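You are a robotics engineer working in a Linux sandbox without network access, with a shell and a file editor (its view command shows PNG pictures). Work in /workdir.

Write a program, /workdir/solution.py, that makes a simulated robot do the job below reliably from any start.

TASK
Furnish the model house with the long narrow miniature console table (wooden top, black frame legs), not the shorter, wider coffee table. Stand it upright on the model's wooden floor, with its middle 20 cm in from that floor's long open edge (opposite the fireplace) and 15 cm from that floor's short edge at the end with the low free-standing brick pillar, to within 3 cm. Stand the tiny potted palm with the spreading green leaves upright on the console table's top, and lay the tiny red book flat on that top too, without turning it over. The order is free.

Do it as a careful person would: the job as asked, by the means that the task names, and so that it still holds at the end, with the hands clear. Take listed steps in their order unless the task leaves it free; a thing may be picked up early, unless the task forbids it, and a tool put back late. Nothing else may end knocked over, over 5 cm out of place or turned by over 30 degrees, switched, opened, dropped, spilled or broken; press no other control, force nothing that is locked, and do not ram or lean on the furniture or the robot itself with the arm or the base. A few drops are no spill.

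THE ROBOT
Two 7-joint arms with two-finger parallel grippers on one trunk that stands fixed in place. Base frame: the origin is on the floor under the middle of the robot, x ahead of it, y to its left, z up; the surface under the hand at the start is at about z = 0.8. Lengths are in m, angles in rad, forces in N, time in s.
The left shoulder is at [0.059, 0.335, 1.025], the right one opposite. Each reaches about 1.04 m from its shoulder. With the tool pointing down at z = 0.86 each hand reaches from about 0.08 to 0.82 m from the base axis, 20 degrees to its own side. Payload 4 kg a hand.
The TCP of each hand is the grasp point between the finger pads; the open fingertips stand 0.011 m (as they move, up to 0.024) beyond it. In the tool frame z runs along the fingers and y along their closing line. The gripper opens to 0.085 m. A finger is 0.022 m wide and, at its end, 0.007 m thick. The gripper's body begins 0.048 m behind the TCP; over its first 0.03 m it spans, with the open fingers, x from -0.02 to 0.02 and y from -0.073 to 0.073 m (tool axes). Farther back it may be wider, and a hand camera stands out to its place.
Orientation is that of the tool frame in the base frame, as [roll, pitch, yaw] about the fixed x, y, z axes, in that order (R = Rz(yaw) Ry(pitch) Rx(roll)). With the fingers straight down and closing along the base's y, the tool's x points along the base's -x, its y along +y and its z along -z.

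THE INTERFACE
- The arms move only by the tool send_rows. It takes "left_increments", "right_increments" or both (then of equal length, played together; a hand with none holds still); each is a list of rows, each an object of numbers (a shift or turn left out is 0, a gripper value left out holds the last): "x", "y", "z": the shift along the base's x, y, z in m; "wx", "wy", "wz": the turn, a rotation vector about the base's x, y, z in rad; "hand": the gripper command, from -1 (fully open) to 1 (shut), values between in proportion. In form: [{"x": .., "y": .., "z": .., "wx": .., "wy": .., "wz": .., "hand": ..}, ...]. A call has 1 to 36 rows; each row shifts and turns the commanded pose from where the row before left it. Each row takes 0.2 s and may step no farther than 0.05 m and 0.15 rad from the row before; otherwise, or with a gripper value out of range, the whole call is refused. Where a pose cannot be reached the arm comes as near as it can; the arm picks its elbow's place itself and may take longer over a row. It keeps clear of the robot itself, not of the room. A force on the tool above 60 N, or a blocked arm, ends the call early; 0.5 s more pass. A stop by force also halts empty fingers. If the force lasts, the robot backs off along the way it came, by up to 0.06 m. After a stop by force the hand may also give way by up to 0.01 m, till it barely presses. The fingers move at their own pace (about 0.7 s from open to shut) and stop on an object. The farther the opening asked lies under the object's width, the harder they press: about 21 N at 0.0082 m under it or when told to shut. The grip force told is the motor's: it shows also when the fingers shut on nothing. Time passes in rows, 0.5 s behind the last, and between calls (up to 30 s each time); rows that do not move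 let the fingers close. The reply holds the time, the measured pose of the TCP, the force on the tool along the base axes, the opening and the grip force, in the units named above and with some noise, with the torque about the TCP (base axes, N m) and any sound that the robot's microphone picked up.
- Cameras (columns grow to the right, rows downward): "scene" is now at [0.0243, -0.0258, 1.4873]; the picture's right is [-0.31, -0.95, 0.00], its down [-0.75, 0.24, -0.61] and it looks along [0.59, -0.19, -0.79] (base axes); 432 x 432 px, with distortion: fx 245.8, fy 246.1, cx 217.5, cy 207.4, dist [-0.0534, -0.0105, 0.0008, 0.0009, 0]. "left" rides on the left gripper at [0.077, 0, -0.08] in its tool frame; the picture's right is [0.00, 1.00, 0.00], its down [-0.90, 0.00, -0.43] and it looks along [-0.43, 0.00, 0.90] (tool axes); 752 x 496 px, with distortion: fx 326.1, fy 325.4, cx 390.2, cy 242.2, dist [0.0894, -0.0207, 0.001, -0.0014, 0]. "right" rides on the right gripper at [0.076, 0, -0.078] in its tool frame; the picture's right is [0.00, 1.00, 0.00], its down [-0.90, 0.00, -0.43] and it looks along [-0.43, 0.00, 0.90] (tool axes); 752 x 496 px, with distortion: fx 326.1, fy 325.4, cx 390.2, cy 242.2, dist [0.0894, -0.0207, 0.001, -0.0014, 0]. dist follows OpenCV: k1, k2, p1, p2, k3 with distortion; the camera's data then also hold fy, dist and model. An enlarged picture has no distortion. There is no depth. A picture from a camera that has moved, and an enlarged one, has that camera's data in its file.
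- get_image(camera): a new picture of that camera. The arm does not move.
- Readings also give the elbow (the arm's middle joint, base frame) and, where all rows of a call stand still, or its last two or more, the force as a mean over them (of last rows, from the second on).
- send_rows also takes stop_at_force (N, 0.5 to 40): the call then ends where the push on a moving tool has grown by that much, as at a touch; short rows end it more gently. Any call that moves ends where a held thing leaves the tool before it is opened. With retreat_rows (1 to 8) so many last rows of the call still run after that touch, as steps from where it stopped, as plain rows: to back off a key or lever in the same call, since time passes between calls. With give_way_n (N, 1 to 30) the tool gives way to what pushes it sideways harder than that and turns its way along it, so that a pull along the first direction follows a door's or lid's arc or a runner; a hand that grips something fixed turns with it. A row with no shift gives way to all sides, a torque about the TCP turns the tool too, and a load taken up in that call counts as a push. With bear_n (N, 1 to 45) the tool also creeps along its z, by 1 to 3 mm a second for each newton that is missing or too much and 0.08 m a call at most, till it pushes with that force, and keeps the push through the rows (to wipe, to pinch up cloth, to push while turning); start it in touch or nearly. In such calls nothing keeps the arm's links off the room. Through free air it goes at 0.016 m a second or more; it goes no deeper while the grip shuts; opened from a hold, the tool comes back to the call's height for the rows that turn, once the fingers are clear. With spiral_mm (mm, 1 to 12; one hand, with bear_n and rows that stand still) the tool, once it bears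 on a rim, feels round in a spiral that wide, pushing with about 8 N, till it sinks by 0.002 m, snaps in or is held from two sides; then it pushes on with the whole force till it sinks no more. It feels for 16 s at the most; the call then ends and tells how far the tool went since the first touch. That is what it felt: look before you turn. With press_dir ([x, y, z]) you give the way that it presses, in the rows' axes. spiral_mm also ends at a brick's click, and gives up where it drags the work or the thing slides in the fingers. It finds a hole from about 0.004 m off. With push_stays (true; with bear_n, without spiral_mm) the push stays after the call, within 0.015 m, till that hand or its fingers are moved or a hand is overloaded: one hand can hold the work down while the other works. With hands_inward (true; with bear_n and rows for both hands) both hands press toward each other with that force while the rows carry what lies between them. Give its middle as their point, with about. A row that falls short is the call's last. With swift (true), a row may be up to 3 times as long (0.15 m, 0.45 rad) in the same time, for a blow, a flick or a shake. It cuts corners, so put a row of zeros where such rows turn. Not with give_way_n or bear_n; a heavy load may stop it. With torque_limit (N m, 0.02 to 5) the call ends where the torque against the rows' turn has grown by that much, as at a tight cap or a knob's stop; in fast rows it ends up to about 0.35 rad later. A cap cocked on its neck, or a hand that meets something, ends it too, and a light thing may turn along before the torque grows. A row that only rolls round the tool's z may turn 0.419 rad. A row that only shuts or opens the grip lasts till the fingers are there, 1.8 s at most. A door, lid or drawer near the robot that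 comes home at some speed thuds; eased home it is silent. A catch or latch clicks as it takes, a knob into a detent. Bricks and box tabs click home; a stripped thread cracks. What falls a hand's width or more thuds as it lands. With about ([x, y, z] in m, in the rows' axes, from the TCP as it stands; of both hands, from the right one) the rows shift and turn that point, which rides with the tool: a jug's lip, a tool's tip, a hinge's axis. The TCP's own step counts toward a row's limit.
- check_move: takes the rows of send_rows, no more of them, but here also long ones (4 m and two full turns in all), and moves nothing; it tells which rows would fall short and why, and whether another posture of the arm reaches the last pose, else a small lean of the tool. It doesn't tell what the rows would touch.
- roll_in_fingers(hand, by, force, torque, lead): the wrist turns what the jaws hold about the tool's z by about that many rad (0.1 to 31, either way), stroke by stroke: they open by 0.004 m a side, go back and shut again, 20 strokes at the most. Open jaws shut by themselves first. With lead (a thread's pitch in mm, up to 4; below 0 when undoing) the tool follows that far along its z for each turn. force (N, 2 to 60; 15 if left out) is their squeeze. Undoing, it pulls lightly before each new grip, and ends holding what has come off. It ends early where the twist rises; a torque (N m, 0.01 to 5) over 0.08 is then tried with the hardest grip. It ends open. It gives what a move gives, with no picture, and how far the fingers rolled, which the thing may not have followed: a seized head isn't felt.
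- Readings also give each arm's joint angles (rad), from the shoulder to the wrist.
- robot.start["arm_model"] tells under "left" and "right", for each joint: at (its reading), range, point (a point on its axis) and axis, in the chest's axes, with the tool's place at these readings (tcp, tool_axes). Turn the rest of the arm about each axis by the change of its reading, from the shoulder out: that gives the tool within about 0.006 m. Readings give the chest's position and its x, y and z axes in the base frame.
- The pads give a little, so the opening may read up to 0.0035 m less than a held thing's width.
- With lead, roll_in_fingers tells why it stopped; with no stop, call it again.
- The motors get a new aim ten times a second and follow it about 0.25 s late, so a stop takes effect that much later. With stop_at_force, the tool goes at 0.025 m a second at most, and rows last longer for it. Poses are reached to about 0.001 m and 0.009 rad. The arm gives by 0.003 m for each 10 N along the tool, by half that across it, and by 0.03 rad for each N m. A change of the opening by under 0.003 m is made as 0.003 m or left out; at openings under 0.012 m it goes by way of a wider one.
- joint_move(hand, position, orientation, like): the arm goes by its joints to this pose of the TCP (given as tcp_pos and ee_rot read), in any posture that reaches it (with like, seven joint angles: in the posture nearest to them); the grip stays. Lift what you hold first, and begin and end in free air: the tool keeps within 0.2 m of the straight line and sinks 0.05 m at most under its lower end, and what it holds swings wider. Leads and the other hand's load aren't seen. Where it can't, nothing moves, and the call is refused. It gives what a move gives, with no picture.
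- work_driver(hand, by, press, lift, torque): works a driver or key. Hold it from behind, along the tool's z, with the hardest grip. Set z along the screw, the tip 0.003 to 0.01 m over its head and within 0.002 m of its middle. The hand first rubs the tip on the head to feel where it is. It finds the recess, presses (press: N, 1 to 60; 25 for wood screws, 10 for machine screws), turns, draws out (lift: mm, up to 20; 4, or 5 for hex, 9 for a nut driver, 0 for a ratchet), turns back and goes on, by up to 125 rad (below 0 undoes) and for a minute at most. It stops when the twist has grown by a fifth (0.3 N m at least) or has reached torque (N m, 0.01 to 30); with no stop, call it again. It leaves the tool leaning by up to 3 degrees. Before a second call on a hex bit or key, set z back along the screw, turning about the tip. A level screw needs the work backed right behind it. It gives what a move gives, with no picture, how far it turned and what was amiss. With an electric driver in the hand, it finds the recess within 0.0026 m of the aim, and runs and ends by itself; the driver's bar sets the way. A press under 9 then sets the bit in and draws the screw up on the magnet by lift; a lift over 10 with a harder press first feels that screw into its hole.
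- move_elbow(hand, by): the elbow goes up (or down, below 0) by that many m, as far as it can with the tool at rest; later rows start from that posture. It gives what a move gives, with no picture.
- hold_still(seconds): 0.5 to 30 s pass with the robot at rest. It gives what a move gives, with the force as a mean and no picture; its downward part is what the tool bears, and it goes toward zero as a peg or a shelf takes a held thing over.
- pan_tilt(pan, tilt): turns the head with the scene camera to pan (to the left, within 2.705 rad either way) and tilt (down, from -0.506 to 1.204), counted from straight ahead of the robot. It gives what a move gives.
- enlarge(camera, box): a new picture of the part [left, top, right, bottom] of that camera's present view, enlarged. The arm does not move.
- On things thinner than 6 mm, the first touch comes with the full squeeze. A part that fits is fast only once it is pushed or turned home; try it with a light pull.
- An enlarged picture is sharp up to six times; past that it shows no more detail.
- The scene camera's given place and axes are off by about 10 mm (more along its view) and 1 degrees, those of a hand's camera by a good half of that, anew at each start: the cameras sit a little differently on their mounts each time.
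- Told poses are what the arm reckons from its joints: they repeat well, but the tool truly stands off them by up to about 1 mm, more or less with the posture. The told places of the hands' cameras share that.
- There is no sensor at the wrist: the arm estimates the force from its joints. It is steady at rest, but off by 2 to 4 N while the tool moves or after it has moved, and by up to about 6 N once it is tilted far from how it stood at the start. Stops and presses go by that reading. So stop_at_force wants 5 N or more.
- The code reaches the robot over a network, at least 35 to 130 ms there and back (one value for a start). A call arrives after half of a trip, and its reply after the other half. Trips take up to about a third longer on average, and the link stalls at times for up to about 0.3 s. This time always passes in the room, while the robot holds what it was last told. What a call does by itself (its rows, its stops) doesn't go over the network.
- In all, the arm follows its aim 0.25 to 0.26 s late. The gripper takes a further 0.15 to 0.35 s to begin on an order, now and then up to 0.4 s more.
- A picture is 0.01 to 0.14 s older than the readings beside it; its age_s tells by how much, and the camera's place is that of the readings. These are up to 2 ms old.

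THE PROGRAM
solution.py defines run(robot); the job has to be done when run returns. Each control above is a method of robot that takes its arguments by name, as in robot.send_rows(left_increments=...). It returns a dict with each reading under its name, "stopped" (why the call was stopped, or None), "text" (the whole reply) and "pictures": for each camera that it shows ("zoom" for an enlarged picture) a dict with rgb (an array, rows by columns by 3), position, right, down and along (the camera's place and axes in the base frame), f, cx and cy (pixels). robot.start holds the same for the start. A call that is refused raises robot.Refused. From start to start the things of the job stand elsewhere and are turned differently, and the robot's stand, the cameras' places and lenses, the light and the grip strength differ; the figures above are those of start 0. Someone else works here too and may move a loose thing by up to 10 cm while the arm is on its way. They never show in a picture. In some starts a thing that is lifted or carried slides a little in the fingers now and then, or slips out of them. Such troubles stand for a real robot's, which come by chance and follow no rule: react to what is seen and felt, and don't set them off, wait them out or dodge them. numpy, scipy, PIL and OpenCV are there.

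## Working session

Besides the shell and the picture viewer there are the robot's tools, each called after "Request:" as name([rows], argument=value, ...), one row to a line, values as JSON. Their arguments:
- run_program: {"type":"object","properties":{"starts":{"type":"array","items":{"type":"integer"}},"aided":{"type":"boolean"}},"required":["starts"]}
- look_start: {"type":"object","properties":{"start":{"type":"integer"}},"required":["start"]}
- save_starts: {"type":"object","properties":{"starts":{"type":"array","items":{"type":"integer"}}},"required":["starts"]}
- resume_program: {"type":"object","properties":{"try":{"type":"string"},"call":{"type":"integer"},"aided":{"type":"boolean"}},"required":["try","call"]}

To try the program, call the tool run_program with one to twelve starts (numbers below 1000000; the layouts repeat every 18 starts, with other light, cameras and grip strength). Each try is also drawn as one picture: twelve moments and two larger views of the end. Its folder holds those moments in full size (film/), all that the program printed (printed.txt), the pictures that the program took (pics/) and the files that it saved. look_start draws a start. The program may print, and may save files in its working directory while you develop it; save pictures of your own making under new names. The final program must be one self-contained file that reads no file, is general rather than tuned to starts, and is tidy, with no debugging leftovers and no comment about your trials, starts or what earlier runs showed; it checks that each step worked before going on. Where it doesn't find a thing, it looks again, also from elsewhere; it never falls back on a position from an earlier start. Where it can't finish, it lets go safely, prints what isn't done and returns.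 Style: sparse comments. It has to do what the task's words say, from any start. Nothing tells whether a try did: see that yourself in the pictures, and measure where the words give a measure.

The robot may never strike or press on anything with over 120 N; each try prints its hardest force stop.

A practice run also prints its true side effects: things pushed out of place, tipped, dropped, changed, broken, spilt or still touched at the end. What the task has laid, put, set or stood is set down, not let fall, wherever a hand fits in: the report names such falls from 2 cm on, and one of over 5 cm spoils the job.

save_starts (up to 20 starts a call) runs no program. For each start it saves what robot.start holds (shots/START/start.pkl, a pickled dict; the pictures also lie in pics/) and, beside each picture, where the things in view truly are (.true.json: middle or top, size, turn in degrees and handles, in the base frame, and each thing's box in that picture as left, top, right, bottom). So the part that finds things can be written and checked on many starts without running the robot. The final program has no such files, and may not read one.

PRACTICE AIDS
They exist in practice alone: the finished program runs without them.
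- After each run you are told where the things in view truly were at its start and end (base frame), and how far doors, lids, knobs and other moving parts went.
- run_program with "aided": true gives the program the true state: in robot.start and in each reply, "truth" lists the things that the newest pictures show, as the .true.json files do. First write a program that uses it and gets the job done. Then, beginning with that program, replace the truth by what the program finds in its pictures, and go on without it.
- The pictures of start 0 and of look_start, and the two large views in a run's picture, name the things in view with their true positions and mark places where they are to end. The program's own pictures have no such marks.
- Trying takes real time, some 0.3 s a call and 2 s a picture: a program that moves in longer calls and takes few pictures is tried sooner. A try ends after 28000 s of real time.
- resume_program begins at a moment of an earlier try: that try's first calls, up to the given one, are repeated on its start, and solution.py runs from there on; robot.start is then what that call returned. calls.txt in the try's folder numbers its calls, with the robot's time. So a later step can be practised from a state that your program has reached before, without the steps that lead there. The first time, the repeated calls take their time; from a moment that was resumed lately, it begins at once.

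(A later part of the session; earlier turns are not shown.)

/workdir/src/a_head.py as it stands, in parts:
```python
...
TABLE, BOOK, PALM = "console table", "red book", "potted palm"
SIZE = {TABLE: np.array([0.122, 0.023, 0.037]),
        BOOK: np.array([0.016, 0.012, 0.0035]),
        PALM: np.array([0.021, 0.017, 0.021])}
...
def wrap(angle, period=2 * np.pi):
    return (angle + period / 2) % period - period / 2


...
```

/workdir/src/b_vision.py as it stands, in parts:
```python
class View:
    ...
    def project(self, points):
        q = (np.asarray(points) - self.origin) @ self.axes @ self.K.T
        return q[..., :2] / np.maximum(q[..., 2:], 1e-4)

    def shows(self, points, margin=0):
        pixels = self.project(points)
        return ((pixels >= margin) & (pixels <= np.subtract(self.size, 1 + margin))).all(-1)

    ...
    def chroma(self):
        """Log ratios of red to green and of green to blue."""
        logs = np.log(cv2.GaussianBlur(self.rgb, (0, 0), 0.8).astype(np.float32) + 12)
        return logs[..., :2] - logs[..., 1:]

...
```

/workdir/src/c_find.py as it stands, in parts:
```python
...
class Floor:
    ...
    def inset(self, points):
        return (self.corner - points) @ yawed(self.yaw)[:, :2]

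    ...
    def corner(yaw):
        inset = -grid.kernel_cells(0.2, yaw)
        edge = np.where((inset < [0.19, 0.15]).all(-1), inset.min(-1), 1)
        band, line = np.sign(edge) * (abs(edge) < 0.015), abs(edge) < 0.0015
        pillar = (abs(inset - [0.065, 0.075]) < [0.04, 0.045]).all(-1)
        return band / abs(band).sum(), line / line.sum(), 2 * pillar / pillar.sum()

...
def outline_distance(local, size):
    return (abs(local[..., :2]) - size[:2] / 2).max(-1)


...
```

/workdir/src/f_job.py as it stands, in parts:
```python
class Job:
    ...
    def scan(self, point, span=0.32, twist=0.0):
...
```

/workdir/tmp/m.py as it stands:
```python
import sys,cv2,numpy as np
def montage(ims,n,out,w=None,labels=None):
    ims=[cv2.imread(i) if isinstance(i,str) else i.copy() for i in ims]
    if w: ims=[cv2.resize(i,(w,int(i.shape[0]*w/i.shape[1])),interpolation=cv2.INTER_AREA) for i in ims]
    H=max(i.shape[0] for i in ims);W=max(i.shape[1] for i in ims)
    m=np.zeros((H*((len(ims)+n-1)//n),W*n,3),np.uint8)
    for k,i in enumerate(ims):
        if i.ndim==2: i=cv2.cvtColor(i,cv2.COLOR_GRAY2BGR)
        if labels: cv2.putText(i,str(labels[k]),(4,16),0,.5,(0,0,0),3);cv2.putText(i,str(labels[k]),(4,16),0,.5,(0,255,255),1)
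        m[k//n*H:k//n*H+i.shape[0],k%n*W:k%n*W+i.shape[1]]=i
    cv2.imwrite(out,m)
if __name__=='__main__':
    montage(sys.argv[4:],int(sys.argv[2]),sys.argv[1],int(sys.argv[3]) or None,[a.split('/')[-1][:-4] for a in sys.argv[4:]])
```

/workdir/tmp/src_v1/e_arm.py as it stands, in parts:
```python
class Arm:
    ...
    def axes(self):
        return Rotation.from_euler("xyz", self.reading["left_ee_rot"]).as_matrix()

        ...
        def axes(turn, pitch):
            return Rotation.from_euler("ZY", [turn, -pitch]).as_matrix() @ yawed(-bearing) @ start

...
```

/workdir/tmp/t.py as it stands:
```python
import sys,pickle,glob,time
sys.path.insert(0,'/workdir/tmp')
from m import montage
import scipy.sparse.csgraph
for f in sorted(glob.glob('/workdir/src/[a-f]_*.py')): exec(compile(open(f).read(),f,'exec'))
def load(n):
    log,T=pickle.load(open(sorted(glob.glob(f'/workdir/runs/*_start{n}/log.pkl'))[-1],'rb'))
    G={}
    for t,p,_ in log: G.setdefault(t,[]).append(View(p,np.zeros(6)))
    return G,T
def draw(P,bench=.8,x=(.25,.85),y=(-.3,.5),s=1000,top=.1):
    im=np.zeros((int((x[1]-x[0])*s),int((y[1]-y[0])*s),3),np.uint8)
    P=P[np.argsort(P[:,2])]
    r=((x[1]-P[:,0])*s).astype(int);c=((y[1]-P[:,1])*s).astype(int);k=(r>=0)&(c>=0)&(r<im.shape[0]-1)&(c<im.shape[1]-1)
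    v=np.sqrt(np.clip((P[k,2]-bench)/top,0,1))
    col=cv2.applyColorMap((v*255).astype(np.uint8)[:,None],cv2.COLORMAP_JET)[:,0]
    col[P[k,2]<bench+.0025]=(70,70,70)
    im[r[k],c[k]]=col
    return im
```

View /workdir/tmp/v.png

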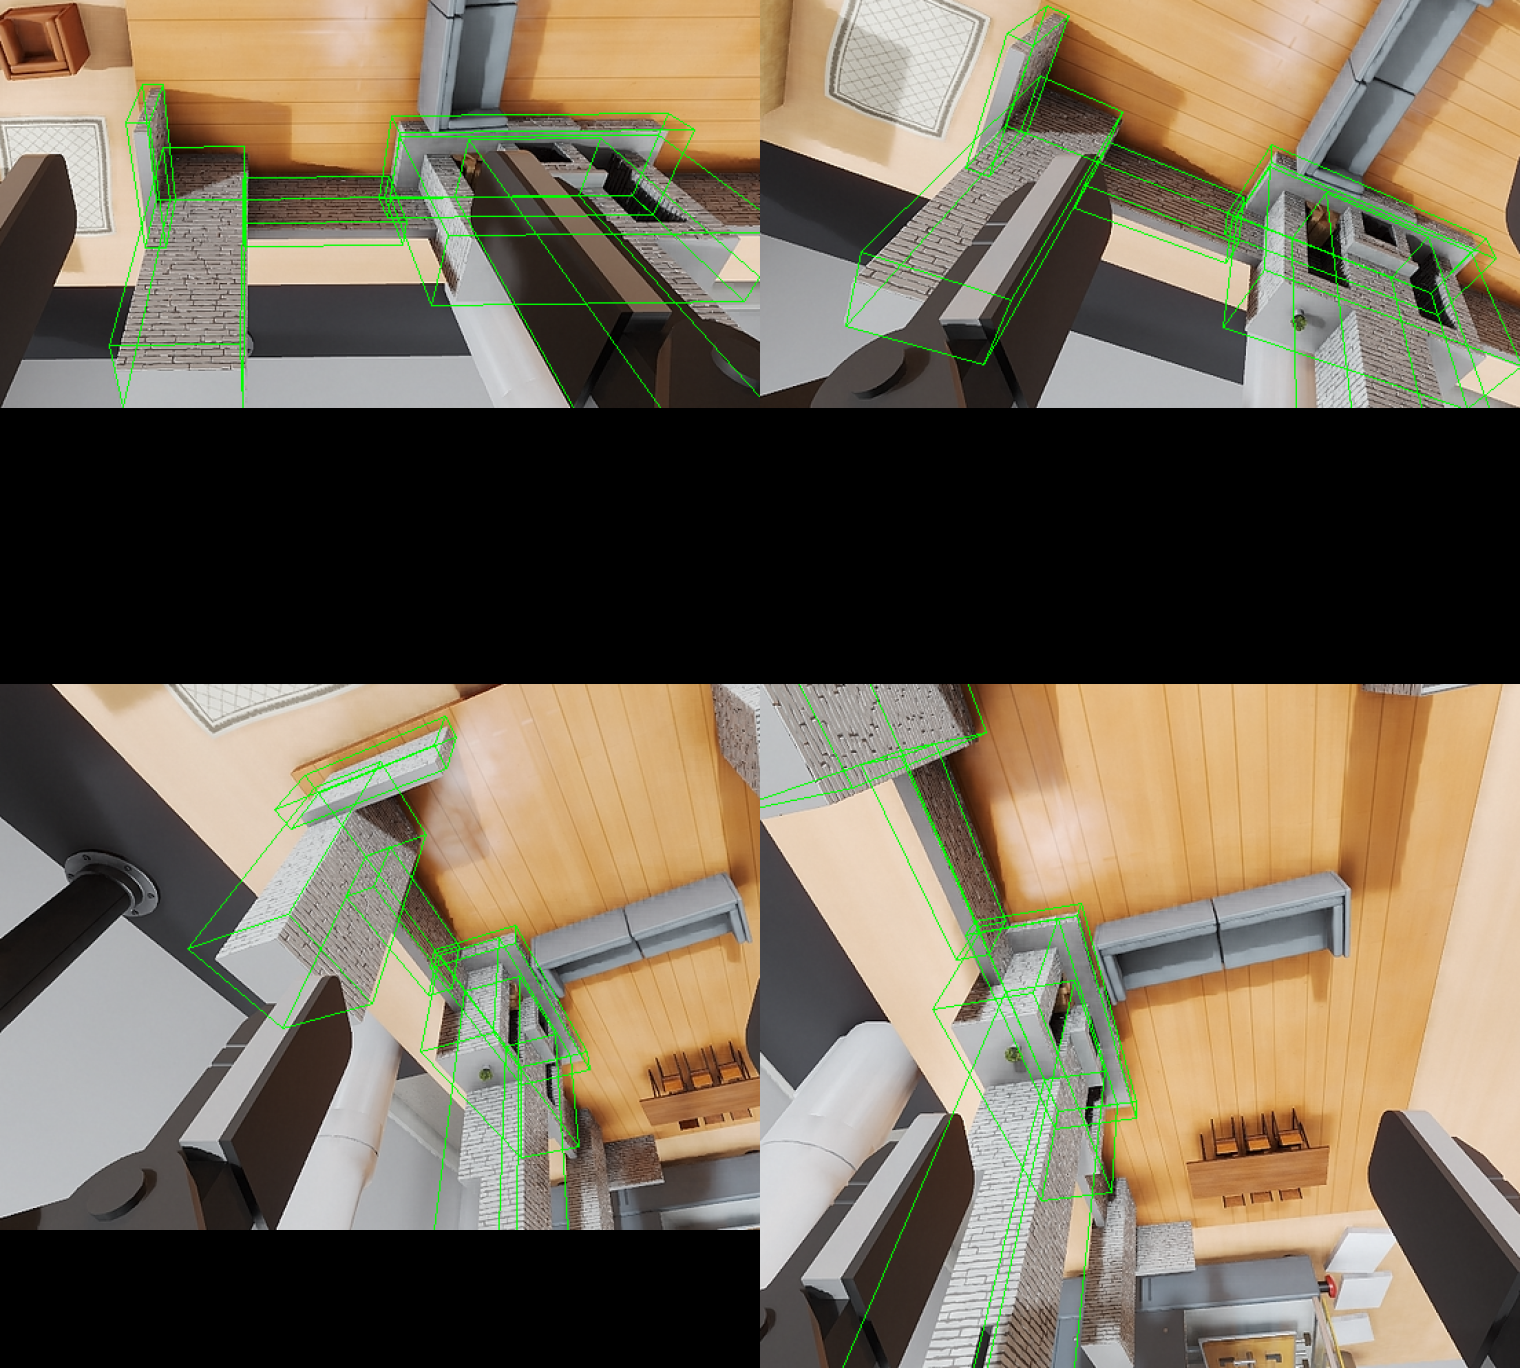

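```bash
cd /workdir/tmp; cat > w.py <<'EOF'
from t import *
def rolled(angle):
    return Rotation.from_euler("x", angle).as_matrix()
def table_wires():
    """Points along the edges of the top and the bars of the frame, in the table's own axes."""
    x, y, z = SIZE[TABLE] * [0.5, 0.5, 1] - [0.001, 0.0005, 0.0003]
    wires = []
    for s in (-1, 1):
        wires += [np.linspace([-x, s * y, z], [x, s * y, z], 25), np.linspace([-x, s*y, z-.005], [x, s*y, z-.005], 13)]
        ring = [[s * x, -y, z], [s * x, y, z], [s * x, y, 0.001], [s * x, -y, 0.001]]
        wires += [np.linspace(a, b, 8, endpoint=False) for a, b in zip(ring, ring[1:] + ring[:1])]
    return np.vstack(wires)
WIRES=table_wires()
def in_sight(eyes, foot, axes):
    """For each eye and wire point, whether the top leaves it in sight."""
    eyes = ((eyes - foot) @ axes)[:, None]
    share = (SIZE[TABLE][2] - 0.0015 - WIRES[:, 2]) / (eyes[..., 2] - WIRES[:, 2])
    crossing = WIRES + share[..., None] * (eyes - WIRES)
    return (share < 0) | (share > 1) | (abs(crossing[..., :2]) > SIZE[TABLE][:2] / 2 - 0.0006).any(-1) | (WIRES[:,2]>.036)
def fit(scan,bench,floor):
    ground=np.where((floor.inset(scan.points) > -0.002).all(-1), floor.corner[2], bench)
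    rise=scan.points[:,2]-ground
    P=scan.points[(rise>.003)&(rise<.075)]
    if len(P)<100: return []
    low=P.min(0)-.01; cell=.002
    near=np.zeros(np.int32((P.max(0)+.01-low)/cell),bool)
    near[tuple(np.int32((P-low)/cell).T)]=1
    near=ndimage.maximum_filter(near,3)
    def backed(q):
        i=np.int32((q-low)/cell).clip(0,np.array(near.shape)-1)
        return near[i[...,0],i[...,1],i[...,2]]
    E=P[np.unique(np.round(P/.004),axis=0,return_index=True)[1]]
    a,b=E[spatial.cKDTree(E).query_pairs(.124,output_type='ndarray').T]
    k=(np.linalg.norm(b-a,axis=1)>.112)&(abs(b-a)[:,2]<.045);a,b=a[k],b[k]
    n0=len(a)
    k=backed(np.linspace(a,b,17)).mean(0)>.75;a,b=a[k],b[k]
    if not len(a): return []
    mid=(a+b)/2;d=b-a
    k=np.unique(np.round(np.c_[mid/.003,d/.01]),axis=0,return_index=True)[1];mid,d=mid[k],d[k]
    level=Rotation.from_euler('ZY',np.c_[np.arctan2(d[:,1],d[:,0]),-np.arcsin(d[:,2]/np.linalg.norm(d,axis=1))]).as_matrix()
    H=[]
    for roll in np.arange(36)*np.pi/18:
        A=level@rolled(roll)
        for edge in ([0,.011,.0355],[0,-.011,.0355]):
            F=mid-A@edge
            W=F[:,None]+np.einsum('nab,wb->nwa',A,WIRES)
            s=backed(W).mean(1)*(W[...,2].min(1)>bench-.005)
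            i=s.argmax();H.append((s[i],F[i],A[i]))
    H.sort(key=lambda h:-h[0])
    tree=spatial.cKDTree(scan.points);eyes=np.array([v.origin for v in scan.views]);out=[]
    for s,F,A in H[:24]:
        views=[v for v in scan.views if v.shows(F+A@[0,0,.02],10)] or scan.views
        eyes=np.array([v.origin for v in views])
        for reach in np.linspace(.005,.002,20):
            seen=in_sight(eyes,F,A).mean(0)>.6
            dist,i=tree.query(F+WIRES@A.T)
            k=seen&(dist<reach)
            if k.sum()<10: break
            m,q=WIRES[k],scan.points[i[k]]
            A=Rotation.align_vectors(q-q.mean(0),m-m.mean(0))[0].as_matrix();F=q.mean(0)-A@m.mean(0)
        out.append((k.sum()-.5*(seen&~k).sum(),k.sum(),seen.sum(),F,A))
    out.sort(key=lambda h:-h[0])
    return out,n0,len(mid)
if __name__=='__main__':
  import t as T
  files=sorted(glob.glob('../runs/01[1-8]*/scan*.pkl'))
  for f in files[int(sys.argv[1])::int(sys.argv[2])]:
    try: scan,truth,bench,floor,mount=pickle.load(open(f,'rb'))
    except Exception as e: continue
    t=truth.get('miniature console table');t0=time.time();r=fit(scan,bench,floor);t0=time.time()-t0
    if not t: continue
    c=np.array(t['centre']);cov=sum(v.shows(c,50) for v in scan.views)
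    if not r: print(f[12:-4],cov,'none');continue
    s,k,n,F,A=r[0][0];e=(F+A@[0,0,.0185]-c)*1e3
    print(f[12:-4],cov,'TRUE ' if np.linalg.norm(e)<8 else 'false',s,k,n,'err',e.round(1),'tilt %.0f/%d'%(np.degrees(np.arccos(A[2,2])),t['tilt']),'yaw %.1f'%np.degrees(wrap(np.arctan2(A[1,0],A[0,0])-np.radians(t['yaw']+90),np.pi)),r[1:],'%.1fs'%t0,flush=True)
EOF
sed -i 's/^import sys,pickle,glob,time/import sys,pickle,glob,time/' t.py; python3 w.py 0 9
```

```text
start100/scan1019 4 TRUE  63.5 89 140 err [-1.1 -1.6  3. ] tilt 102/90 yaw -3.2 (27216, 1337) 1.0s
start100/scan1113 0 false 19.5 55 126 err [-254.4  533.5   -9.1] tilt 85/90 yaw -75.7 (97979, 1025) 1.1s
start100/scan1208 0 false 27.5 52 101 err [-71.5 248.   -8.6] tilt 1/90 yaw -6.1 (55567, 1616) 1.3s
start100/scan130 4 none
start100/scan1376 4 none
start100/scan1462 0 false 16.0 49 115 err [-244.2  379.6   18.7] tilt 1/90 yaw 5.7 (19109, 1495) 1.1s
start100/scan1557 3 false 47.0 60 86 err [-76.3 257.1  -8.6] tilt 4/90 yaw -3.2 (208557, 4708) 3.6s
start100/scan1630 4 TRUE  59.0 86 140 err [-1.9 -0.1  3. ] tilt 101/90 yaw -3.9 (27137, 1216) 0.9s
start100/scan1732 0 false 6.5 51 140 err [135.7 427.9  -2.6] tilt 161/90 yaw 84.6 (172685, 3971) 3.0s
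start100/scan248 0 false 15.5 57 140 err [-252.3  529.    21.7] tilt 180/90 yaw -74.6 (103746, 1023) 1.1s
start100/scan351 0 false 29.0 57 113 err [-252.3  373.6   19.3] tilt 1/90 yaw -5.2 (25302, 1807) 1.4s
start100/scan454 2 none
start100/scan527 3 TRUE  77.0 98 140 err [-0.4 -0.7  0.1] tilt 91/90 yaw -3.0 (64278, 1662) 1.3s
start100/scan630 4 none
start100/scan732 0 false 8.0 52 140 err [177.8 478.6   2.1] tilt 176/90 yaw 1.6 (168242, 3993) 3.0s
start100/scan835 0 false 26.0 51 101 err [-77.3 249.8  -8.6] tilt 1/90 yaw -4.6 (52208, 1738) 1.3s
start100/scan938 2 none
start101/scan049 0 false 7.5 46 123 err [-110.2 -277.8   22.8] tilt 87/0 yaw 1.8 (1904, 14) 0.3s
start101/scan170 0 false -2.5 45 140 err [-26.2 450.1  -9.5] tilt 168/0 yaw -14.7 (34702, 382) 0.5s
start101/scan299 4 TRUE  61.0 64 70 err [-1.9 -0.3  1. ] tilt 1/0 yaw 0.6 (12664, 212) 0.3s
start101/scan416 0 false -4.0 44 140 err [-25.9 458.9  -7.1] tilt 176/0 yaw -29.6 (37039, 535) 0.6s
start101/scan086 0 false -7.0 42 140 err [ -5.1 455.3  -5.6] tilt 138/0 yaw -11.4 (26948, 474) 0.6s
start102/scan049 0 false 10.5 48 123 err [-138.2 -281.2   20.3] tilt 86/0 yaw 1.5 (1814, 9) 0.2s
start102/scan175 0 false 6.5 51 140 err [229.8 383.2  -6.9] tilt 170/0 yaw -87.3 (8197, 74) 0.3s
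start103/scan142 4 TRUE  42.0 61 99 err [-1.7  1.4  0.6] tilt 6/0 yaw 0.6 (16309, 110) 0.3s
start105/scan041 10 TRUE  86.0 91 101 err [-1.5  1.   0.3] tilt 3/0 yaw 0.1 (383554, 9151) 6.8s
start105/scan144 0 false 9.5 53 140 err [ -7.3 494.2  -7.5] tilt 170/0 yaw 86.1 (55739, 2109) 1.6s
start106/scan111 4 TRUE  56.0 65 83 err [-0.9 -1.5  0.2] tilt 3/0 yaw -0.2 (14170, 71) 0.3s
start106/scan228 4 TRUE  41.5 60 97 err [-1.5  0.4  0.1] tilt 1/0 yaw 0.1 (14188, 84) 0.3s
start106/scan361 4 TRUE  31.0 53 97 err [-2.   0.9 -0.7] tilt 6/0 yaw 0.7 (28890, 129) 0.3s
start106/scan109 4 TRUE  47.5 64 97 err [-1.6  0.5 -0.1] tilt 4/0 yaw -0.0 (16392, 109) 0.4s
start107/scan118 0 false 23.5 48 97 err [-23.9 257.2 -13.7] tilt 2/0 yaw 82.7 (42181, 17) 0.3s
start108/scan132 4 TRUE  91.0 102 124 err [ 1.3 -0.6 -0.2] tilt 48/49 yaw -0.4 (24337, 108) 0.2s
start108/scan204 0 false 15.5 57 140 err [-311.3  266.4   24.2] tilt 179/49 yaw 14.7 (178188, 2772) 2.2s
start108/scan306 2 false 26.5 54 109 err [-139.2   -6.1   -5.2] tilt 1/49 yaw 85.3 (103961, 2420) 1.9s
start108/scan408 10 TRUE  112.0 113 115 err [-0.4 -0.6 -1.1] tilt 48/49 yaw -0.4 (454437, 10323) 7.8s
start108/scan480 0 false 17.0 58 140 err [-313.   269.2   24.3] tilt 180/49 yaw 11.6 (176265, 2984) 2.3s
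start109/scan129 4 none
start110/scan041 11 TRUE  86.5 91 100 err [-0.9  1.4  0.1] tilt 4/0 yaw 0.1 (200790, 1905) 1.7s
start110/scan148 2 false -4.0 44 140 err [119.2 123.8   4.3] tilt 177/180 yaw -80.1 (6759, 32) 0.3s
start110/scan250 12 TRUE  93.5 109 140 err [-0.3  0.9  1. ] tilt 179/180 yaw -0.4 (160373, 1402) 1.3s
start110/scan322 0 none
start110/scan424 0 false 15.5 57 140 err [ 71.1 184.5   3.5] tilt 158/180 yaw -8.3 (82086, 3729) 2.6s
start111/scan076 0 none
start111/scan205 4 TRUE  34.5 56 99 err [-1.2  1.5 -0.1] tilt 5/0 yaw -0.1 (5517, 59) 0.3s
start113/scan041 10 TRUE  96.0 97 99 err [-0.9 -0.8 -1.3] tilt 1/0 yaw -0.5 (190661, 1818) 1.6s
start113/scan160 0 false 20.0 60 140 err [ 36.9 429.1 -11.4] tilt 162/0 yaw -3.3 (17057, 1247) 1.1s
start114/scan142 4 TRUE  38.5 58 97 err [-1.8  1.3 -1.5] tilt 5/0 yaw -0.1 (9208, 71) 0.3s
```

```bash
cd /workdir/tmp; cat > v.py <<'EOF'
from w import *
def bars(x,y,z0,z1):
    W=[]
    for s in (-1,1):
        ring=[[s*x,-y,z1],[s*x,y,z1],[s*x,y,z0],[s*x,-y,z0]]
        W+=[np.linspace(a,b,8,endpoint=False) for a,b in zip(ring,ring[1:]+ring[:1])]+[np.linspace([-x,s*y,z1],[x,s*y,z1],16)]
    return np.vstack(W)
ims=[]
for f in ['018_start108/scan078.pkl','018_start110/scan078.pkl','012_start100/scan146.pkl','012_start100/scan192.pkl']:
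    scan,truth,bench,floor,mount=pickle.load(open('../runs/'+f,'rb'))
    r=fit(scan,bench,floor)
    if not r: print(f,'none');continue
    s,k,n,F,A=r[0][0];c=F+A@[0,0,.0185]
    V=[v for v in scan.views if v.shows(c,10)]
    print(f,s,len(V),[np.percentile(v.rgb.max(-1),[1,50,90]) for v in V[:2]])
    D=[cv2.GaussianBlur(np.float32(v.rgb.max(-1)<0.3*np.median(v.rgb.max(-1))),(0,0),2) for v in V]
    def res(p):
        W=F+p[:3]*1e-3+bars(*(p[6:]*1e-3))@(A@Rotation.from_rotvec(p[3:6]*.02).as_matrix()).T
        return np.concatenate([1-ndimage.map_coordinates(d,v.project(W).T[::-1],order=1) for d,v in zip(D,V)])
    p=optimize.least_squares(res,np.r_[np.zeros(6),60,10.3,1.2,32.5],diff_step=None).x
    A2=A@Rotation.from_rotvec(p[3:6]*.02).as_matrix();F2=F+p[:3]*1e-3
    print(p.round(1),res(p).mean(),(F2+A2@[0,0,.0185]).round(4),np.degrees(np.arccos(A2[2,2])),truth['miniature console table'])
    for v,d in list(zip(V,D))[:2]:
        im=v.rgb[...,::-1].copy();im=cv2.resize(im,None,fx=2,fy=2)
        for u in v.project(F2+bars(*(p[6:]*1e-3))@A2.T): cv2.circle(im,tuple(np.int32(u*2+1)),1,(0,255,0),-1)
        u=np.int32(v.project(c)*2);h=300
        ims.append(cv2.copyMakeBorder(im,h,h,h,h,0)[u[1]:u[1]+2*h,u[0]:u[0]+2*h])
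montage(ims[:6],3,'v.png',480)
EOF
python3 v.py
```

```text
018_start108/scan078.pkl 115.0 4 [array([ 62., 221., 236.]), array([ 56., 219., 234.])]
[  1.1  -8.9   7.7 -22.6   0.   -0.2  60.1  11.4  10.3  31.6] 0.33001015 [0.6051 0.0598 0.821 ] 76.35089345355168 {'name': 'miniature console table', 'centre': [0.604, 0.066, 0.821], 'size': [0.024, 0.124, 0.037], 'yaw': 97.0, 'tilt': 49, 'foot_top_z': [0.8, 0.842]}
018_start110/scan078.pkl 69.5 4 [array([ 28., 183., 194.]), array([ 32., 201., 215.])]
[-0.3  0.2  5.  -1.2 -0.5  0.9 59.9  9.3  6.  43.3] 0.25793436 [0.5543 0.1497 0.8251] 179.03741604953007 {'name': 'miniature console table', 'centre': [0.555, 0.15, 0.818], 'size': [0.024, 0.124, 0.037], 'yaw': -80.0, 'tilt': 180, 'foot_top_z': [0.8, 0.837]}
012_start100/scan146.pkl 69.5 4 [array([ 34., 204., 240.]), array([ 27., 187., 214.])]
[-0.3  0.4 -1.6 -1.1  0.1 -0.3 60.8 11.   8.8 35.3] 0.36282873 [ 0.5408 -0.144   0.8221] 87.49249183363999 {'name': 'miniature console table', 'centre': [0.542, -0.144, 0.824], 'size': [0.024, 0.124, 0.037], 'yaw': -175.0, 'tilt': 90, 'foot_top_z': [0.812, 0.836]}
012_start100/scan192.pkl 50.0 11 [array([ 55., 225., 237.]), array([ 58., 246., 252.])]
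[ 14.8   3.1 -52.6 -11.6  -2.1   1.7  46.1   0.   86.4  87.6] 0.3782568 [0.4753 0.1159 0.7621] 9.150566209515043 {'name': 'miniature console table', 'centre': [0.542, -0.144, 0.824], 'size': [0.024, 0.124, 0.037], 'yaw': -175.0, 'tilt': 90, 'foot_top_z': [0.812, 0.836]}
```

```bash
cd /workdir/tmp; cat > v.py <<'EOF'
from w import *
ims=[]
for f in ['018_start108/scan078.pkl','018_start110/scan078.pkl','012_start100/scan146.pkl','011_start100/scan130.pkl']:
    scan,truth,bench,floor,mount=pickle.load(open('../runs/'+f,'rb'))
    c=np.array(truth['miniature console table']['centre'])
    for v in scan.views[:2]:
        m=cv2.GaussianBlur(v.rgb,(0,0),.8).max(-1).astype(float);r=m/np.median(m)
        im=np.zeros(v.rgb.shape,np.uint8)+200
        for th,col in ((.6,(255,160,0)),(.5,(0,200,0)),(.4,(0,0,255)),(.3,(0,0,0))): im[r<th]=col
        u=np.int32(v.project(c));h=170
        ims.append(cv2.copyMakeBorder(im,h,h,h,h,0)[u[1]:u[1]+2*h,u[0]:u[0]+2*h])
montage(ims,4,'v.png')
EOF
python3 v.py
```

```text
Traceback (most recent call last):
  File "/workdir/tmp/v.py", line 4, in <module>
    scan,truth,bench,floor,mount=pickle.load(open('../runs/'+f,'rb'))
                                             ~~~~^^^^^^^^^^^^^^^^^^^
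FileNotFoundError: [Errno 2] No such file or directory: '../runs/011_start100/scan130.pkl'
```

View /workdir/tmp/v.png

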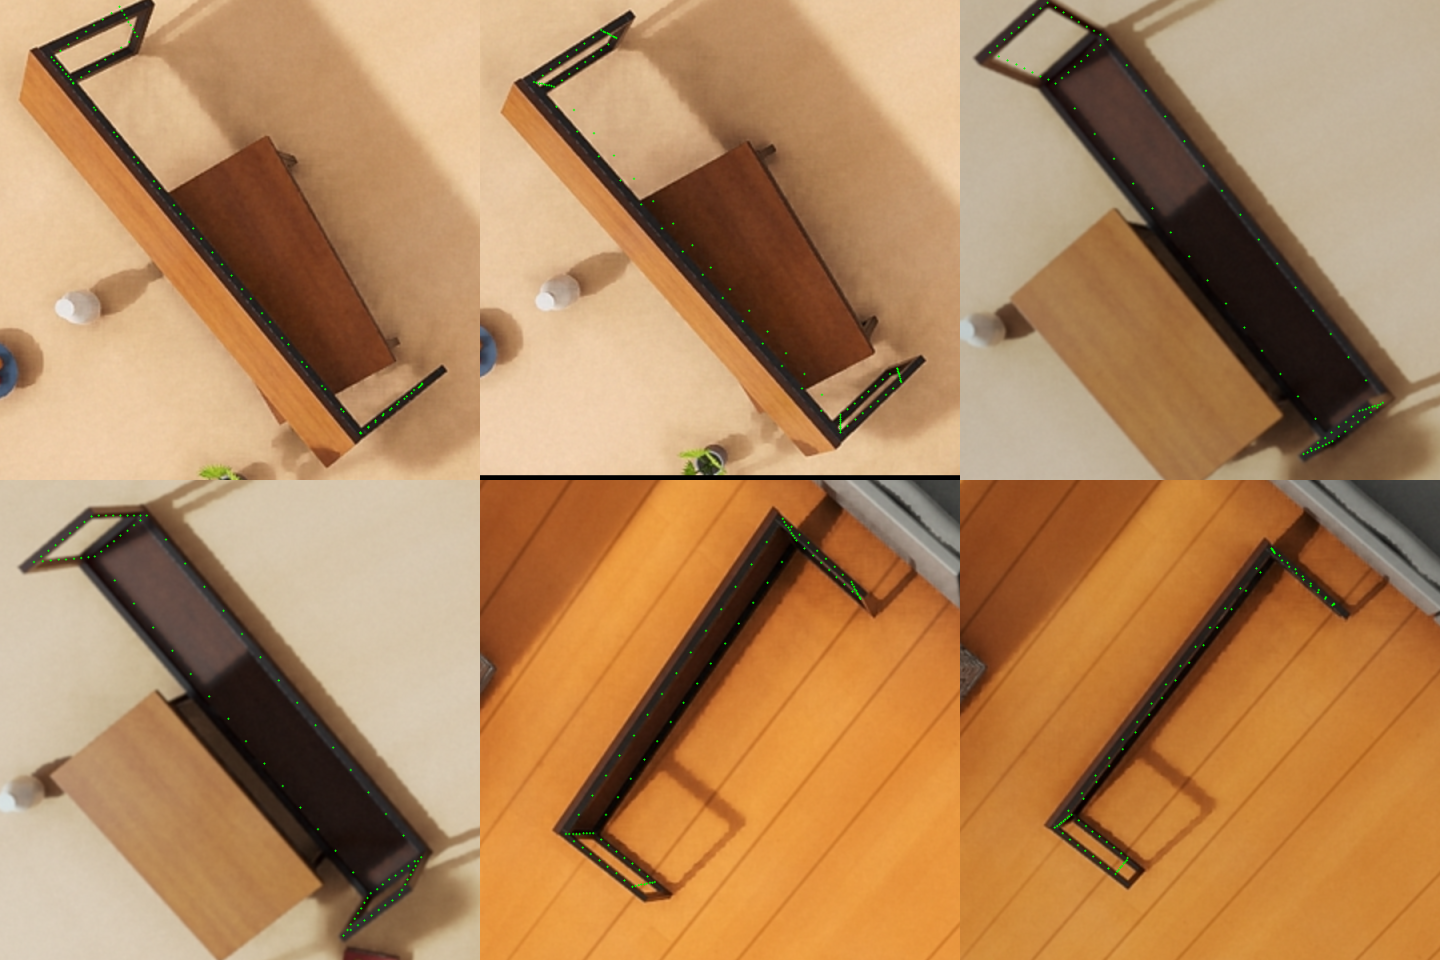

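```bash
cd /workdir/tmp; cat > w.py <<'EOF'
from t import *
def rolled(angle):
    return Rotation.from_euler("x", angle).as_matrix()
def table_wires():
    x, y, z = SIZE[TABLE] * [0.5, 0.5, 1] - [0.001, 0.0007, 0.0003]
    rim, bars = [], []
    for s in (-1, 1):
        rim += [np.linspace([-x, s * y, z], [x, s * y, z], 25), np.linspace([s * x, -y, z], [s * x, y, z], 6)]
        leg = [[s * x, y, z - 0.004], [s * x, y, 0.001], [s * x, -y, 0.001], [s * x, -y, z - 0.004]]
        bars += [np.linspace(a, b, 8) for a, b in zip(leg, leg[1:])] + [np.linspace([-x, s*y, z-.004], [x, s*y, z-.004], 13)]
    return np.vstack(rim),np.vstack(bars)
RIM,BARS=table_wires();WIRES=np.vstack([RIM,BARS])
def in_sight(eye, foot, axes):
    eye = (eye - foot) @ axes
    share = (SIZE[TABLE][2] - 0.0015 - WIRES[:, 2]) / (eye[2] - WIRES[:, 2])
    crossing = WIRES + share[:, None] * (eye - WIRES)
    return (share < 0) | (share > 1) | (abs(crossing[:, :2]) > SIZE[TABLE][:2] / 2).any(-1) | (WIRES[:,2]>.036)
def fit(scan,bench,floor):
    ground=np.where((floor.inset(scan.points) > -0.002).all(-1), floor.corner[2], bench)
    rise=scan.points[:,2]-ground
    P=scan.points[(rise>.003)&(rise<.075)]
    if len(P)<100: return []
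    low=P.min(0)-.01; cell=.002
    near=np.zeros(np.int32((P.max(0)+.01-low)/cell),bool)
    near[tuple(np.int32((P-low)/cell).T)]=1
    near=ndimage.maximum_filter(near,3)
    def backed(q):
        i=np.int32((q-low)/cell).clip(0,np.array(near.shape)-1)
        return near[i[...,0],i[...,1],i[...,2]]
    E=P[np.unique(np.round(P/.004),axis=0,return_index=True)[1]]
    a,b=E[spatial.cKDTree(E).query_pairs(.124,output_type='ndarray').T]
    k=(np.linalg.norm(b-a,axis=1)>.112)&(abs(b-a)[:,2]<.045);a,b=a[k],b[k]
    n0=len(a)
    k=backed(np.linspace(a,b,17)).mean(0)>.75;a,b=a[k],b[k]
    if not len(a): return []
    mid=(a+b)/2;d=b-a
    k=np.unique(np.round(np.c_[mid/.003,d/.01]),axis=0,return_index=True)[1];mid,d=mid[k],d[k]
    level=Rotation.from_euler('ZY',np.c_[np.arctan2(d[:,1],d[:,0]),-np.arcsin(d[:,2]/np.linalg.norm(d,axis=1))]).as_matrix()
    H=[]
    for roll in np.arange(36)*np.pi/18:
        A=level@rolled(roll)
        for edge in ([0,.011,.0355],[0,-.011,.0355]):
            F=mid-A@edge
            W=F[:,None]+WIRES@A.transpose(0,2,1)
            s=backed(W).mean(1)*(W[...,2].min(1)>bench-.005)
            H+=[(s[i],F[i],A[i]) for i in np.argsort(-s)[:3]]
    H.sort(key=lambda h:-h[0])
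    tree=spatial.cKDTree(scan.points);out=[]
    M={}
    for v in scan.views:
        m=cv2.GaussianBlur(v.rgb,(0,0),.8).max(-1);M[v]=ndimage.minimum_filter(m,5)<.55*np.median(m),v.chroma()[...,0]-scan.tint[0]
    for s,F,A in H[:60]:
        views=[v for v in scan.views if v.shows(F+WIRES@A.T).mean()>.8]
        if len(views)<2: continue
        for reach in np.linspace(.005,.002,15):
            sight=np.array([in_sight(v.origin,F,A) for v in views]);seen=sight.mean(0)>.6
            dist,i=tree.query(F+WIRES@A.T)
            k=seen&(dist<reach)
            if k.sum()<10: break
            m,q=WIRES[k],scan.points[i[k]]
            A=Rotation.align_vectors(q-q.mean(0),m-m.mean(0))[0].as_matrix();F=q.mean(0)-A@m.mean(0)
        def at(v,im,p): return ndimage.map_coordinates(im,v.project(F+p@A.T).T[::-1],order=0,mode='nearest')
        dark=np.array([at(v,M[v][0],BARS) for v in views]);vis=sight[:,len(RIM):]
        top=RIM*[.9,.4,1]
        wood=np.mean([at(v,M[v][0]|(M[v][1]>.08),top) for v in views])
        out.append((k.sum()/seen.sum(),dark[vis].mean() if vis.any() else 1,wood,vis.mean(),F,A))
    return out
if __name__=='__main__':
  files=sorted(glob.glob('../runs/01[1-8]*/scan*.pkl'));R=[]
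  files=[f for i,f in enumerate(files) if not ('start100' in f and len(f.split('scan')[-1])>7)]
  for f in files[int(sys.argv[1])::int(sys.argv[2])]:
    try: scan,truth,bench,floor,mount=pickle.load(open(f,'rb'))
    except Exception as e: continue
    t=truth.get('miniature console table')
    if not t: continue
    r=fit(scan,bench,floor)
    R.append((f,t,sum(v.shows(np.array(t['centre']),120) for v in scan.views),r))
  pickle.dump(R,open('R%s.pkl'%sys.argv[1],'wb'))
EOF
export OMP_NUM_THREADS=1; time (python3 w.py 0 2 & python3 w.py 1 2; wait)
cat > v.py <<'EOF'
from t import *
R=pickle.load(open('R0.pkl','rb'))+pickle.load(open('R1.pkl','rb'));R.sort(key=lambda r:r[0])
T=[];Fa=[]
for f,t,cov,r in R:
    if not r:
        if cov>=3: T.append((f[12:-4],t['tilt'],cov,'none'))
        continue
    sc=lambda h:h[0]+h[1]+h[2]
    err=lambda h:(h[4]+h[5]@[0,0,.0185]-t['centre'])*1e3
    tl=lambda h:np.degrees(np.arccos(h[5][2,2]))
    h=max(r,key=sc)
    ok=np.linalg.norm(err(h))<8 and abs(tl(h)-t['tilt'])<25
    if ok: T.append((f[12:-4],t['tilt'],cov,round(sc(h),2),np.round(h[:4],2).tolist(),err(h).round(1).tolist(),round(tl(h))))
    else: Fa.append((round(sc(h),2),f[12:-4],t['tilt'],cov,np.round(h[:4],2).tolist(),err(h).round().tolist(),round(tl(h))))
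for x in T:
    if x[1]>10: print(*x)
U=[x for x in T if x[1]<=10];print('upright',len(U),'none',sum(x[3]=='none' for x in U),np.percentile([x[3] for x in U if x[3]!='none'],[0,5,25,50]),np.percentile([x[6] for x in U if x[3]!='none'],[50,90,100]))
for x in sorted(Fa)[::-1][:14]: print(*x)
EOF
python3 v.py | cut -c1-130
```

```text
start100/scan130 90 4 none
start100/scan138 90 4 none
start100/scan146 90 3 2.7 [0.71, 0.99, 1.0, 1.0] [-1.1, -0.4, -0.4] 90
start100/scan257 90 4 none
start100/scan265 90 0 2.73 [0.8, 0.93, 1.0, 1.0] [-0.8, 1.0, 1.4] 92
start100/scan273 90 3 2.84 [0.86, 0.98, 1.0, 1.0] [-0.6, -0.2, -0.5] 91
start100/scan281 90 1 2.41 [0.63, 0.78, 1.0, 1.0] [-0.4, -2.1, 3.5] 96
start100/scan384 90 4 none
start100/scan392 90 1 2.46 [0.66, 0.79, 1.0, 1.0] [-0.8, -1.6, 1.3] 93
start100/scan400 90 3 2.81 [0.82, 1.0, 1.0, 1.0] [-0.8, -0.3, -0.1] 91
start100/scan408 90 2 2.43 [0.65, 0.79, 1.0, 1.0] [-0.8, 0.5, 2.6] 98
start100/scan511 90 4 none
start100/scan519 90 2 2.38 [0.58, 0.8, 1.0, 1.0] [-0.7, -0.3, 2.2] 93
start100/scan527 90 3 2.73 [0.74, 0.99, 1.0, 1.0] [-0.7, -0.6, 0.1] 91
start100/scan630 90 4 none
start100/scan638 90 2 2.49 [0.67, 0.82, 1.0, 1.0] [-0.6, -0.7, 3.4] 95
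start100/scan646 90 3 2.82 [0.82, 1.0, 1.0, 1.0] [-0.9, -0.6, -0.2] 90
start100/scan749 90 4 none
start100/scan757 90 1 2.39 [0.63, 0.76, 1.0, 1.0] [-0.7, 1.1, 2.8] 97
start100/scan765 90 3 2.82 [0.83, 0.99, 1.0, 1.0] [-0.7, -0.5, -0.0] 91
start100/scan773 90 2 2.46 [0.64, 0.82, 1.0, 1.0] [-0.6, -1.7, 1.9] 93
start100/scan876 90 4 none
start100/scan884 90 2 2.47 [0.65, 0.81, 1.0, 1.0] [-0.5, -1.4, 2.1] 96
start100/scan892 90 3 2.78 [0.8, 0.98, 1.0, 1.0] [-0.7, -0.7, -0.4] 90
start100/scan995 90 4 none
start106/scan388 90 3 none
start108/scan078 49 4 2.97 [0.97, 1.0, 1.0, 0.75] [0.5, -1.1, -0.4] 50
start108/scan086 49 3 2.93 [0.93, 1.0, 1.0, 0.75] [1.1, -1.0, -0.5] 49
start108/scan124 49 5 2.96 [0.96, 0.99, 1.0, 0.68] [1.5, -1.0, -0.7] 48
start108/scan132 49 4 2.82 [0.82, 1.0, 1.0, 0.78] [2.0, -0.8, -0.0] 49
start108/scan266 49 5 2.97 [0.99, 0.98, 1.0, 0.69] [-1.0, -0.7, -1.1] 48
start108/scan290 49 4 2.88 [0.88, 1.0, 1.0, 0.78] [1.4, -0.8, -0.4] 50
start108/scan408 49 5 2.96 [1.0, 0.96, 1.0, 0.65] [1.2, -0.0, -1.7] 46
start108/scan432 49 4 2.84 [0.84, 1.0, 1.0, 0.78] [2.2, -0.0, -0.9] 47
start110/scan078 180 4 2.81 [0.82, 0.99, 1.0, 1.0] [-1.3, -0.1, 1.2] 178
start110/scan086 180 3 2.62 [0.62, 1.0, 1.0, 1.0] [-0.2, 0.3, 1.3] 179
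start110/scan124 180 5 2.79 [0.84, 0.96, 1.0, 1.0] [0.3, -0.4, 0.8] 179
start110/scan204 180 4 2.83 [0.83, 1.0, 1.0, 1.0] [-0.0, 1.3, 1.7] 180
start110/scan212 180 3 2.7 [0.7, 1.0, 1.0, 1.0] [0.2, 0.6, 1.0] 179
start110/scan250 180 5 2.76 [0.8, 0.96, 1.0, 1.0] [-0.2, -0.5, 0.8] 179
start110/scan258 180 4 2.64 [0.65, 0.99, 1.0, 1.0] [-0.6, 0.2, 1.8] 178
start110/scan330 180 4 2.82 [0.82, 1.0, 1.0, 1.0] [-0.3, 0.5, 1.7] 179
start110/scan338 180 3 none
start110/scan376 180 5 2.86 [0.9, 0.96, 1.0, 1.0] [-0.8, 0.5, 0.4] 176
start110/scan384 180 4 2.64 [0.65, 0.99, 1.0, 1.0] [-1.4, 0.2, 2.0] 179
start110/scan456 180 4 2.8 [0.8, 1.0, 1.0, 1.0] [-0.8, 0.1, 2.0] 177
start110/scan464 180 3 2.71 [0.71, 1.0, 1.0, 1.0] [-0.1, 0.6, 1.7] 179
upright 117 none 2 [1.77  1.877 2.03  2.37 ] [3. 5. 7.]
2.56 start106/scan054 0 0 [0.68, 0.88, 1.0, 0.2] [-28.0, 249.0, -16.0] 2
2.55 start106/scan156 0 0 [0.71, 0.84, 1.0, 0.2] [-34.0, 247.0, -15.0] 0
2.46 start106/scan172 0 0 [0.59, 0.87, 1.0, 0.23] [-31.0, 248.0, -16.0] 1
2.42 start106/scan038 0 1 [0.67, 0.75, 1.0, 0.33] [-32.0, 246.0, -15.0] 1
2.39 start106/scan404 90 3 [0.42, 0.98, 0.99, 0.27] [2.0, -6.0, -7.0] 3
2.39 start100/scan319 90 2 [0.67, 0.74, 0.99, 0.33] [-64.0, 242.0, -9.0] 6
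2.37 start100/scan565 90 2 [0.57, 0.8, 1.0, 0.3] [-70.0, 242.0, -9.0] 5
2.34 start100/scan621 90 0 [0.66, 0.69, 0.99, 0.43] [-255.0, 532.0, -14.0] 0
2.33 start100/scan930 90 2 [0.58, 0.77, 0.99, 0.37] [-69.0, 243.0, -10.0] 1
2.33 start100/scan684 90 2 [0.58, 0.75, 1.0, 0.37] [-69.0, 242.0, -9.0] 8
2.31 start100/scan192 90 2 [0.58, 0.73, 0.99, 0.39] [-65.0, 242.0, -9.0] 9
2.3 start107/scan118 0 0 [0.45, 0.85, 1.0, 0.29] [-21.0, 249.0, -14.0] 1
2.3 start100/scan811 90 2 [0.59, 0.71, 1.0, 0.35] [-68.0, 242.0, -9.0] 1
2.28 start100/scan446 90 2 [0.59, 0.7, 0.99, 0.39] [-68.0, 242.0, -9.0] 1/workdir/tmp/w.py:61: UserWarning: Optimal rotation is not uniquely or poorly defined for the given sets of vectors.
  A=Rotation.align_vectors(q-q.mean(0),m-m.mean(0))[0].as_matrix();F=q.mean(0)-A@m.mean(0)
/workdir/tmp/w.py:61: UserWarning: Optimal rotation is not uniquely or poorly defined for the given sets of vectors.
  A=Rotation.align_vectors(q-q.mean(0),m-m.mean(0))[0].as_matrix();F=q.mean(0)-A@m.mean(0)

real	2m51.881s
user	5m8.238s
sys	0m10.371s
```

```bash
cd /workdir/tmp; cat > v.py <<'EOF'
from w import *
R=pickle.load(open('R0.pkl','rb'))+pickle.load(open('R1.pkl','rb'));R.sort(key=lambda r:r[0])
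T=[];Fa=[]
for f,t,cov,r in R:
    r=[h for h in r if -.004<(h[4]+WIRES@h[5].T)[:,2].min()-.8<.03]
    if not r: continue
    sc=lambda h:h[0]-(1-h[1])*h[3]-(1-h[2])*2
    err=lambda h:(h[4]+h[5]@[0,0,.0185]-t['centre'])*1e3
    tl=lambda h:np.degrees(np.arccos(h[5][2,2]))
    h=max(r,key=sc)
    ok=np.linalg.norm(err(h))<8 and abs(tl(h)-t['tilt'])<25
    if ok: T.append((f[12:-4],t['tilt'],cov,round(sc(h),2),np.round(h[:4],2).tolist(),err(h).round(1).tolist(),round(tl(h))))
    else: Fa.append((round(sc(h),2),f[12:-4],t['tilt'],cov,np.round(h[:4],2).tolist(),(h[4]).round(3).tolist(),round(tl(h))))
print(sorted(float(x[3]) for x in T if x[1]>10 and x[2]>=3))
U=[x for x in T if x[1]<=10];print('upright',len(U),np.percentile([x[3] for x in U if x[2]>=3],[0,5,25,50]))
for x in sorted(U,key=lambda x:x[3])[:4]: print(*x)
for x in sorted(Fa)[::-1][:12]: print(*x)
EOF
python3 v.py | cut -c1-200
```

```text
[0.62, 0.64, 0.64, 0.7, 0.7, 0.71, 0.73, 0.76, 0.78, 0.79, 0.8, 0.81, 0.81, 0.82, 0.82, 0.82, 0.82, 0.83, 0.84, 0.84, 0.86, 0.88, 0.93, 0.96, 0.97, 0.97, 0.98]
upright 114 [0.29   0.3765 0.5225 0.73  ]
start102/scan199 0 4 0.29 [0.59, 0.25, 0.94, 0.23] [2.0, 1.9, 0.5] 4
start109/scan237 0 4 0.32 [0.57, 0.5, 0.94, 0.28] [-0.5, 0.5, 1.6] 3
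start105/scan200 0 4 0.34 [0.6, 0.42, 0.94, 0.23] [-0.4, 0.6, -0.8] 2
start104/scan141 0 4 0.36 [0.56, 0.22, 0.97, 0.18] [3.3, 3.7, 0.4] 2
0.68 start106/scan156 0 0 [0.71, 0.84, 1.0, 0.2] [0.417, 0.098, 0.798] 0
0.65 start106/scan054 0 0 [0.68, 0.88, 1.0, 0.2] [0.422, 0.1, 0.797] 2
0.6 start106/scan172 0 0 [0.65, 0.78, 1.0, 0.2] [0.42, 0.098, 0.796] 1
0.6 start106/scan038 0 1 [0.69, 0.7, 0.99, 0.26] [0.412, 0.096, 0.797] 5
0.53 start111/scan182 0 0 [0.63, 0.12, 1.0, 0.11] [0.472, 0.098, 0.798] 3
0.53 start100/scan684 90 2 [0.65, 0.64, 1.0, 0.33] [0.472, 0.098, 0.797] 4
0.52 start100/scan811 90 2 [0.65, 0.63, 1.0, 0.34] [0.471, 0.098, 0.796] 1
0.52 start100/scan565 90 2 [0.65, 0.69, 0.99, 0.37] [0.476, 0.098, 0.796] 2
0.52 start100/scan446 90 2 [0.65, 0.63, 1.0, 0.35] [0.471, 0.098, 0.797] 1
0.52 start100/scan192 90 2 [0.66, 0.61, 1.0, 0.37] [0.468, 0.097, 0.797] 2
0.5 start109/scan153 0 0 [0.61, 0.58, 1.0, 0.24] [0.473, 0.101, 0.798] 1
0.5 start100/scan319 90 2 [0.65, 0.61, 1.0, 0.37] [0.471, 0.097, 0.797] 2
```

```bash
cd /workdir/tmp; cat > v2.py <<'EOF'
from w import *
R=pickle.load(open('R0.pkl','rb'))+pickle.load(open('R1.pkl','rb'));R.sort(key=lambda r:r[0]);O=[]
for f,t,cov,r in R:
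    r=[h for h in r if -.004<(h[4]+WIRES@h[5].T)[:,2].min()-.8<.03]
    if not r: continue
    scan,truth,bench,floor,mount=pickle.load(open(f,'rb'))
    P=scan.points[scan.points[:,2]-np.where((floor.inset(scan.points) > -0.002).all(-1), floor.corner[2], bench)>.003]
    o=[]
    for h in r:
        L=(P-h[4])@h[5];d=outline_distance(L,SIZE[TABLE]);k=(d<.009)&(abs(L[:,2]-.035)<.005)
        o.append(h+(np.mean(abs(d[k]+.001)<.003) if k.any() else 0,))
    O.append((f,t,cov,o))
pickle.dump(O,open('O.pkl','wb'))
EOF
python3 v2.py; cat > v.py <<'EOF'
from w import *
T=[];Fa=[]
for f,t,cov,r in pickle.load(open('O.pkl','rb')):
    sc=lambda h:h[0]-(1-h[1])*h[3]**2-(1-h[2])-(1-h[6])
    err=lambda h:(h[4]+h[5]@[0,0,.0185]-t['centre'])*1e3
    tl=lambda h:np.degrees(np.arccos(h[5][2,2]))
    h=max(r,key=sc)
    ok=np.linalg.norm(err(h))<8 and abs(tl(h)-t['tilt'])<25
    if ok: T.append((f[12:-4],t['tilt'],cov,round(sc(h),2),np.round(h[:4]+h[6:],2).tolist(),err(h).round(1).tolist(),round(tl(h))))
    else: Fa.append((round(sc(h),2),f[12:-4],t['tilt'],cov,np.round(h[:4]+h[6:],2).tolist(),(h[4]).round(3).tolist(),round(tl(h))))
print(sorted(float(x[3]) for x in T if x[1]>10 and x[2]>=3))
U=[x for x in T if x[1]<=10];print('upright',len(U),np.percentile([x[3] for x in U if x[2]>=3],[0,5,25,50]))
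for x in sorted(U,key=lambda x:x[3])[:6]: print(*x)
for x in sorted(Fa)[::-1][:8]: print(*x)
EOF
python3 v.py | cut -c1-200
```

```text
[0.24, 0.47, 0.47, 0.53, 0.53, 0.54, 0.58, 0.58, 0.6, 0.64, 0.69, 0.7, 0.71, 0.72, 0.72, 0.72, 0.73, 0.75, 0.75, 0.78, 0.78, 0.8, 0.8, 0.8, 0.82, 0.83, 0.86, 0.87]
upright 115 [-0.14   0.054  0.185  0.31 ]
start100/scan117 0 4 -0.14 [0.48, 0.65, 1.0, 0.28, 0.41] [0.6, -1.0, -1.5] 3
start113/scan152 0 4 -0.08 [0.52, 0.15, 1.0, 0.18, 0.43] [0.7, 5.3, -0.3] 2
start106/scan330 0 4 -0.01 [0.6, 0.27, 0.96, 0.23, 0.47] [-2.2, -0.1, -0.4] 4
start102/scan199 0 4 0.0 [0.57, 0.32, 0.93, 0.25, 0.55] [0.0, 2.1, 0.2] 6
start102/scan107 0 4 0.04 [0.59, 0.36, 1.0, 0.25, 0.48] [-0.9, 0.8, 0.6] 5
start113/scan184 0 4 0.04 [0.57, 0.48, 0.98, 0.29, 0.54] [-1.4, -0.6, -0.3] 4
0.17 start108/scan164 49 0 [0.47, 0.82, 0.91, 0.85, 0.92] [0.436, -0.324, 0.84] 91
0.13 start106/scan054 0 0 [0.37, 0.77, 1.0, 0.95, 0.97] [0.441, 0.101, 0.823] 90
0.11 start108/scan416 49 0 [0.45, 0.76, 0.9, 0.85, 0.93] [0.435, -0.328, 0.841] 94
0.1 start106/scan172 0 0 [0.37, 0.83, 1.0, 0.95, 0.89] [0.444, 0.1, 0.823] 90
0.09 start110/scan188 180 0 [0.35, 0.67, 1.0, 0.78, 0.94] [0.236, 0.448, 0.811] 78
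0.05 start106/scan038 0 1 [0.44, 0.79, 0.98, 0.95, 0.83] [0.443, 0.1, 0.821] 86
0.05 start100/scan684 90 2 [0.49, 0.71, 1.0, 0.9, 0.8] [0.495, 0.098, 0.819] 85
0.04 start111/scan182 0 0 [0.36, 0.56, 1.0, 0.85, 0.99] [0.49, 0.099, 0.825] 90
```

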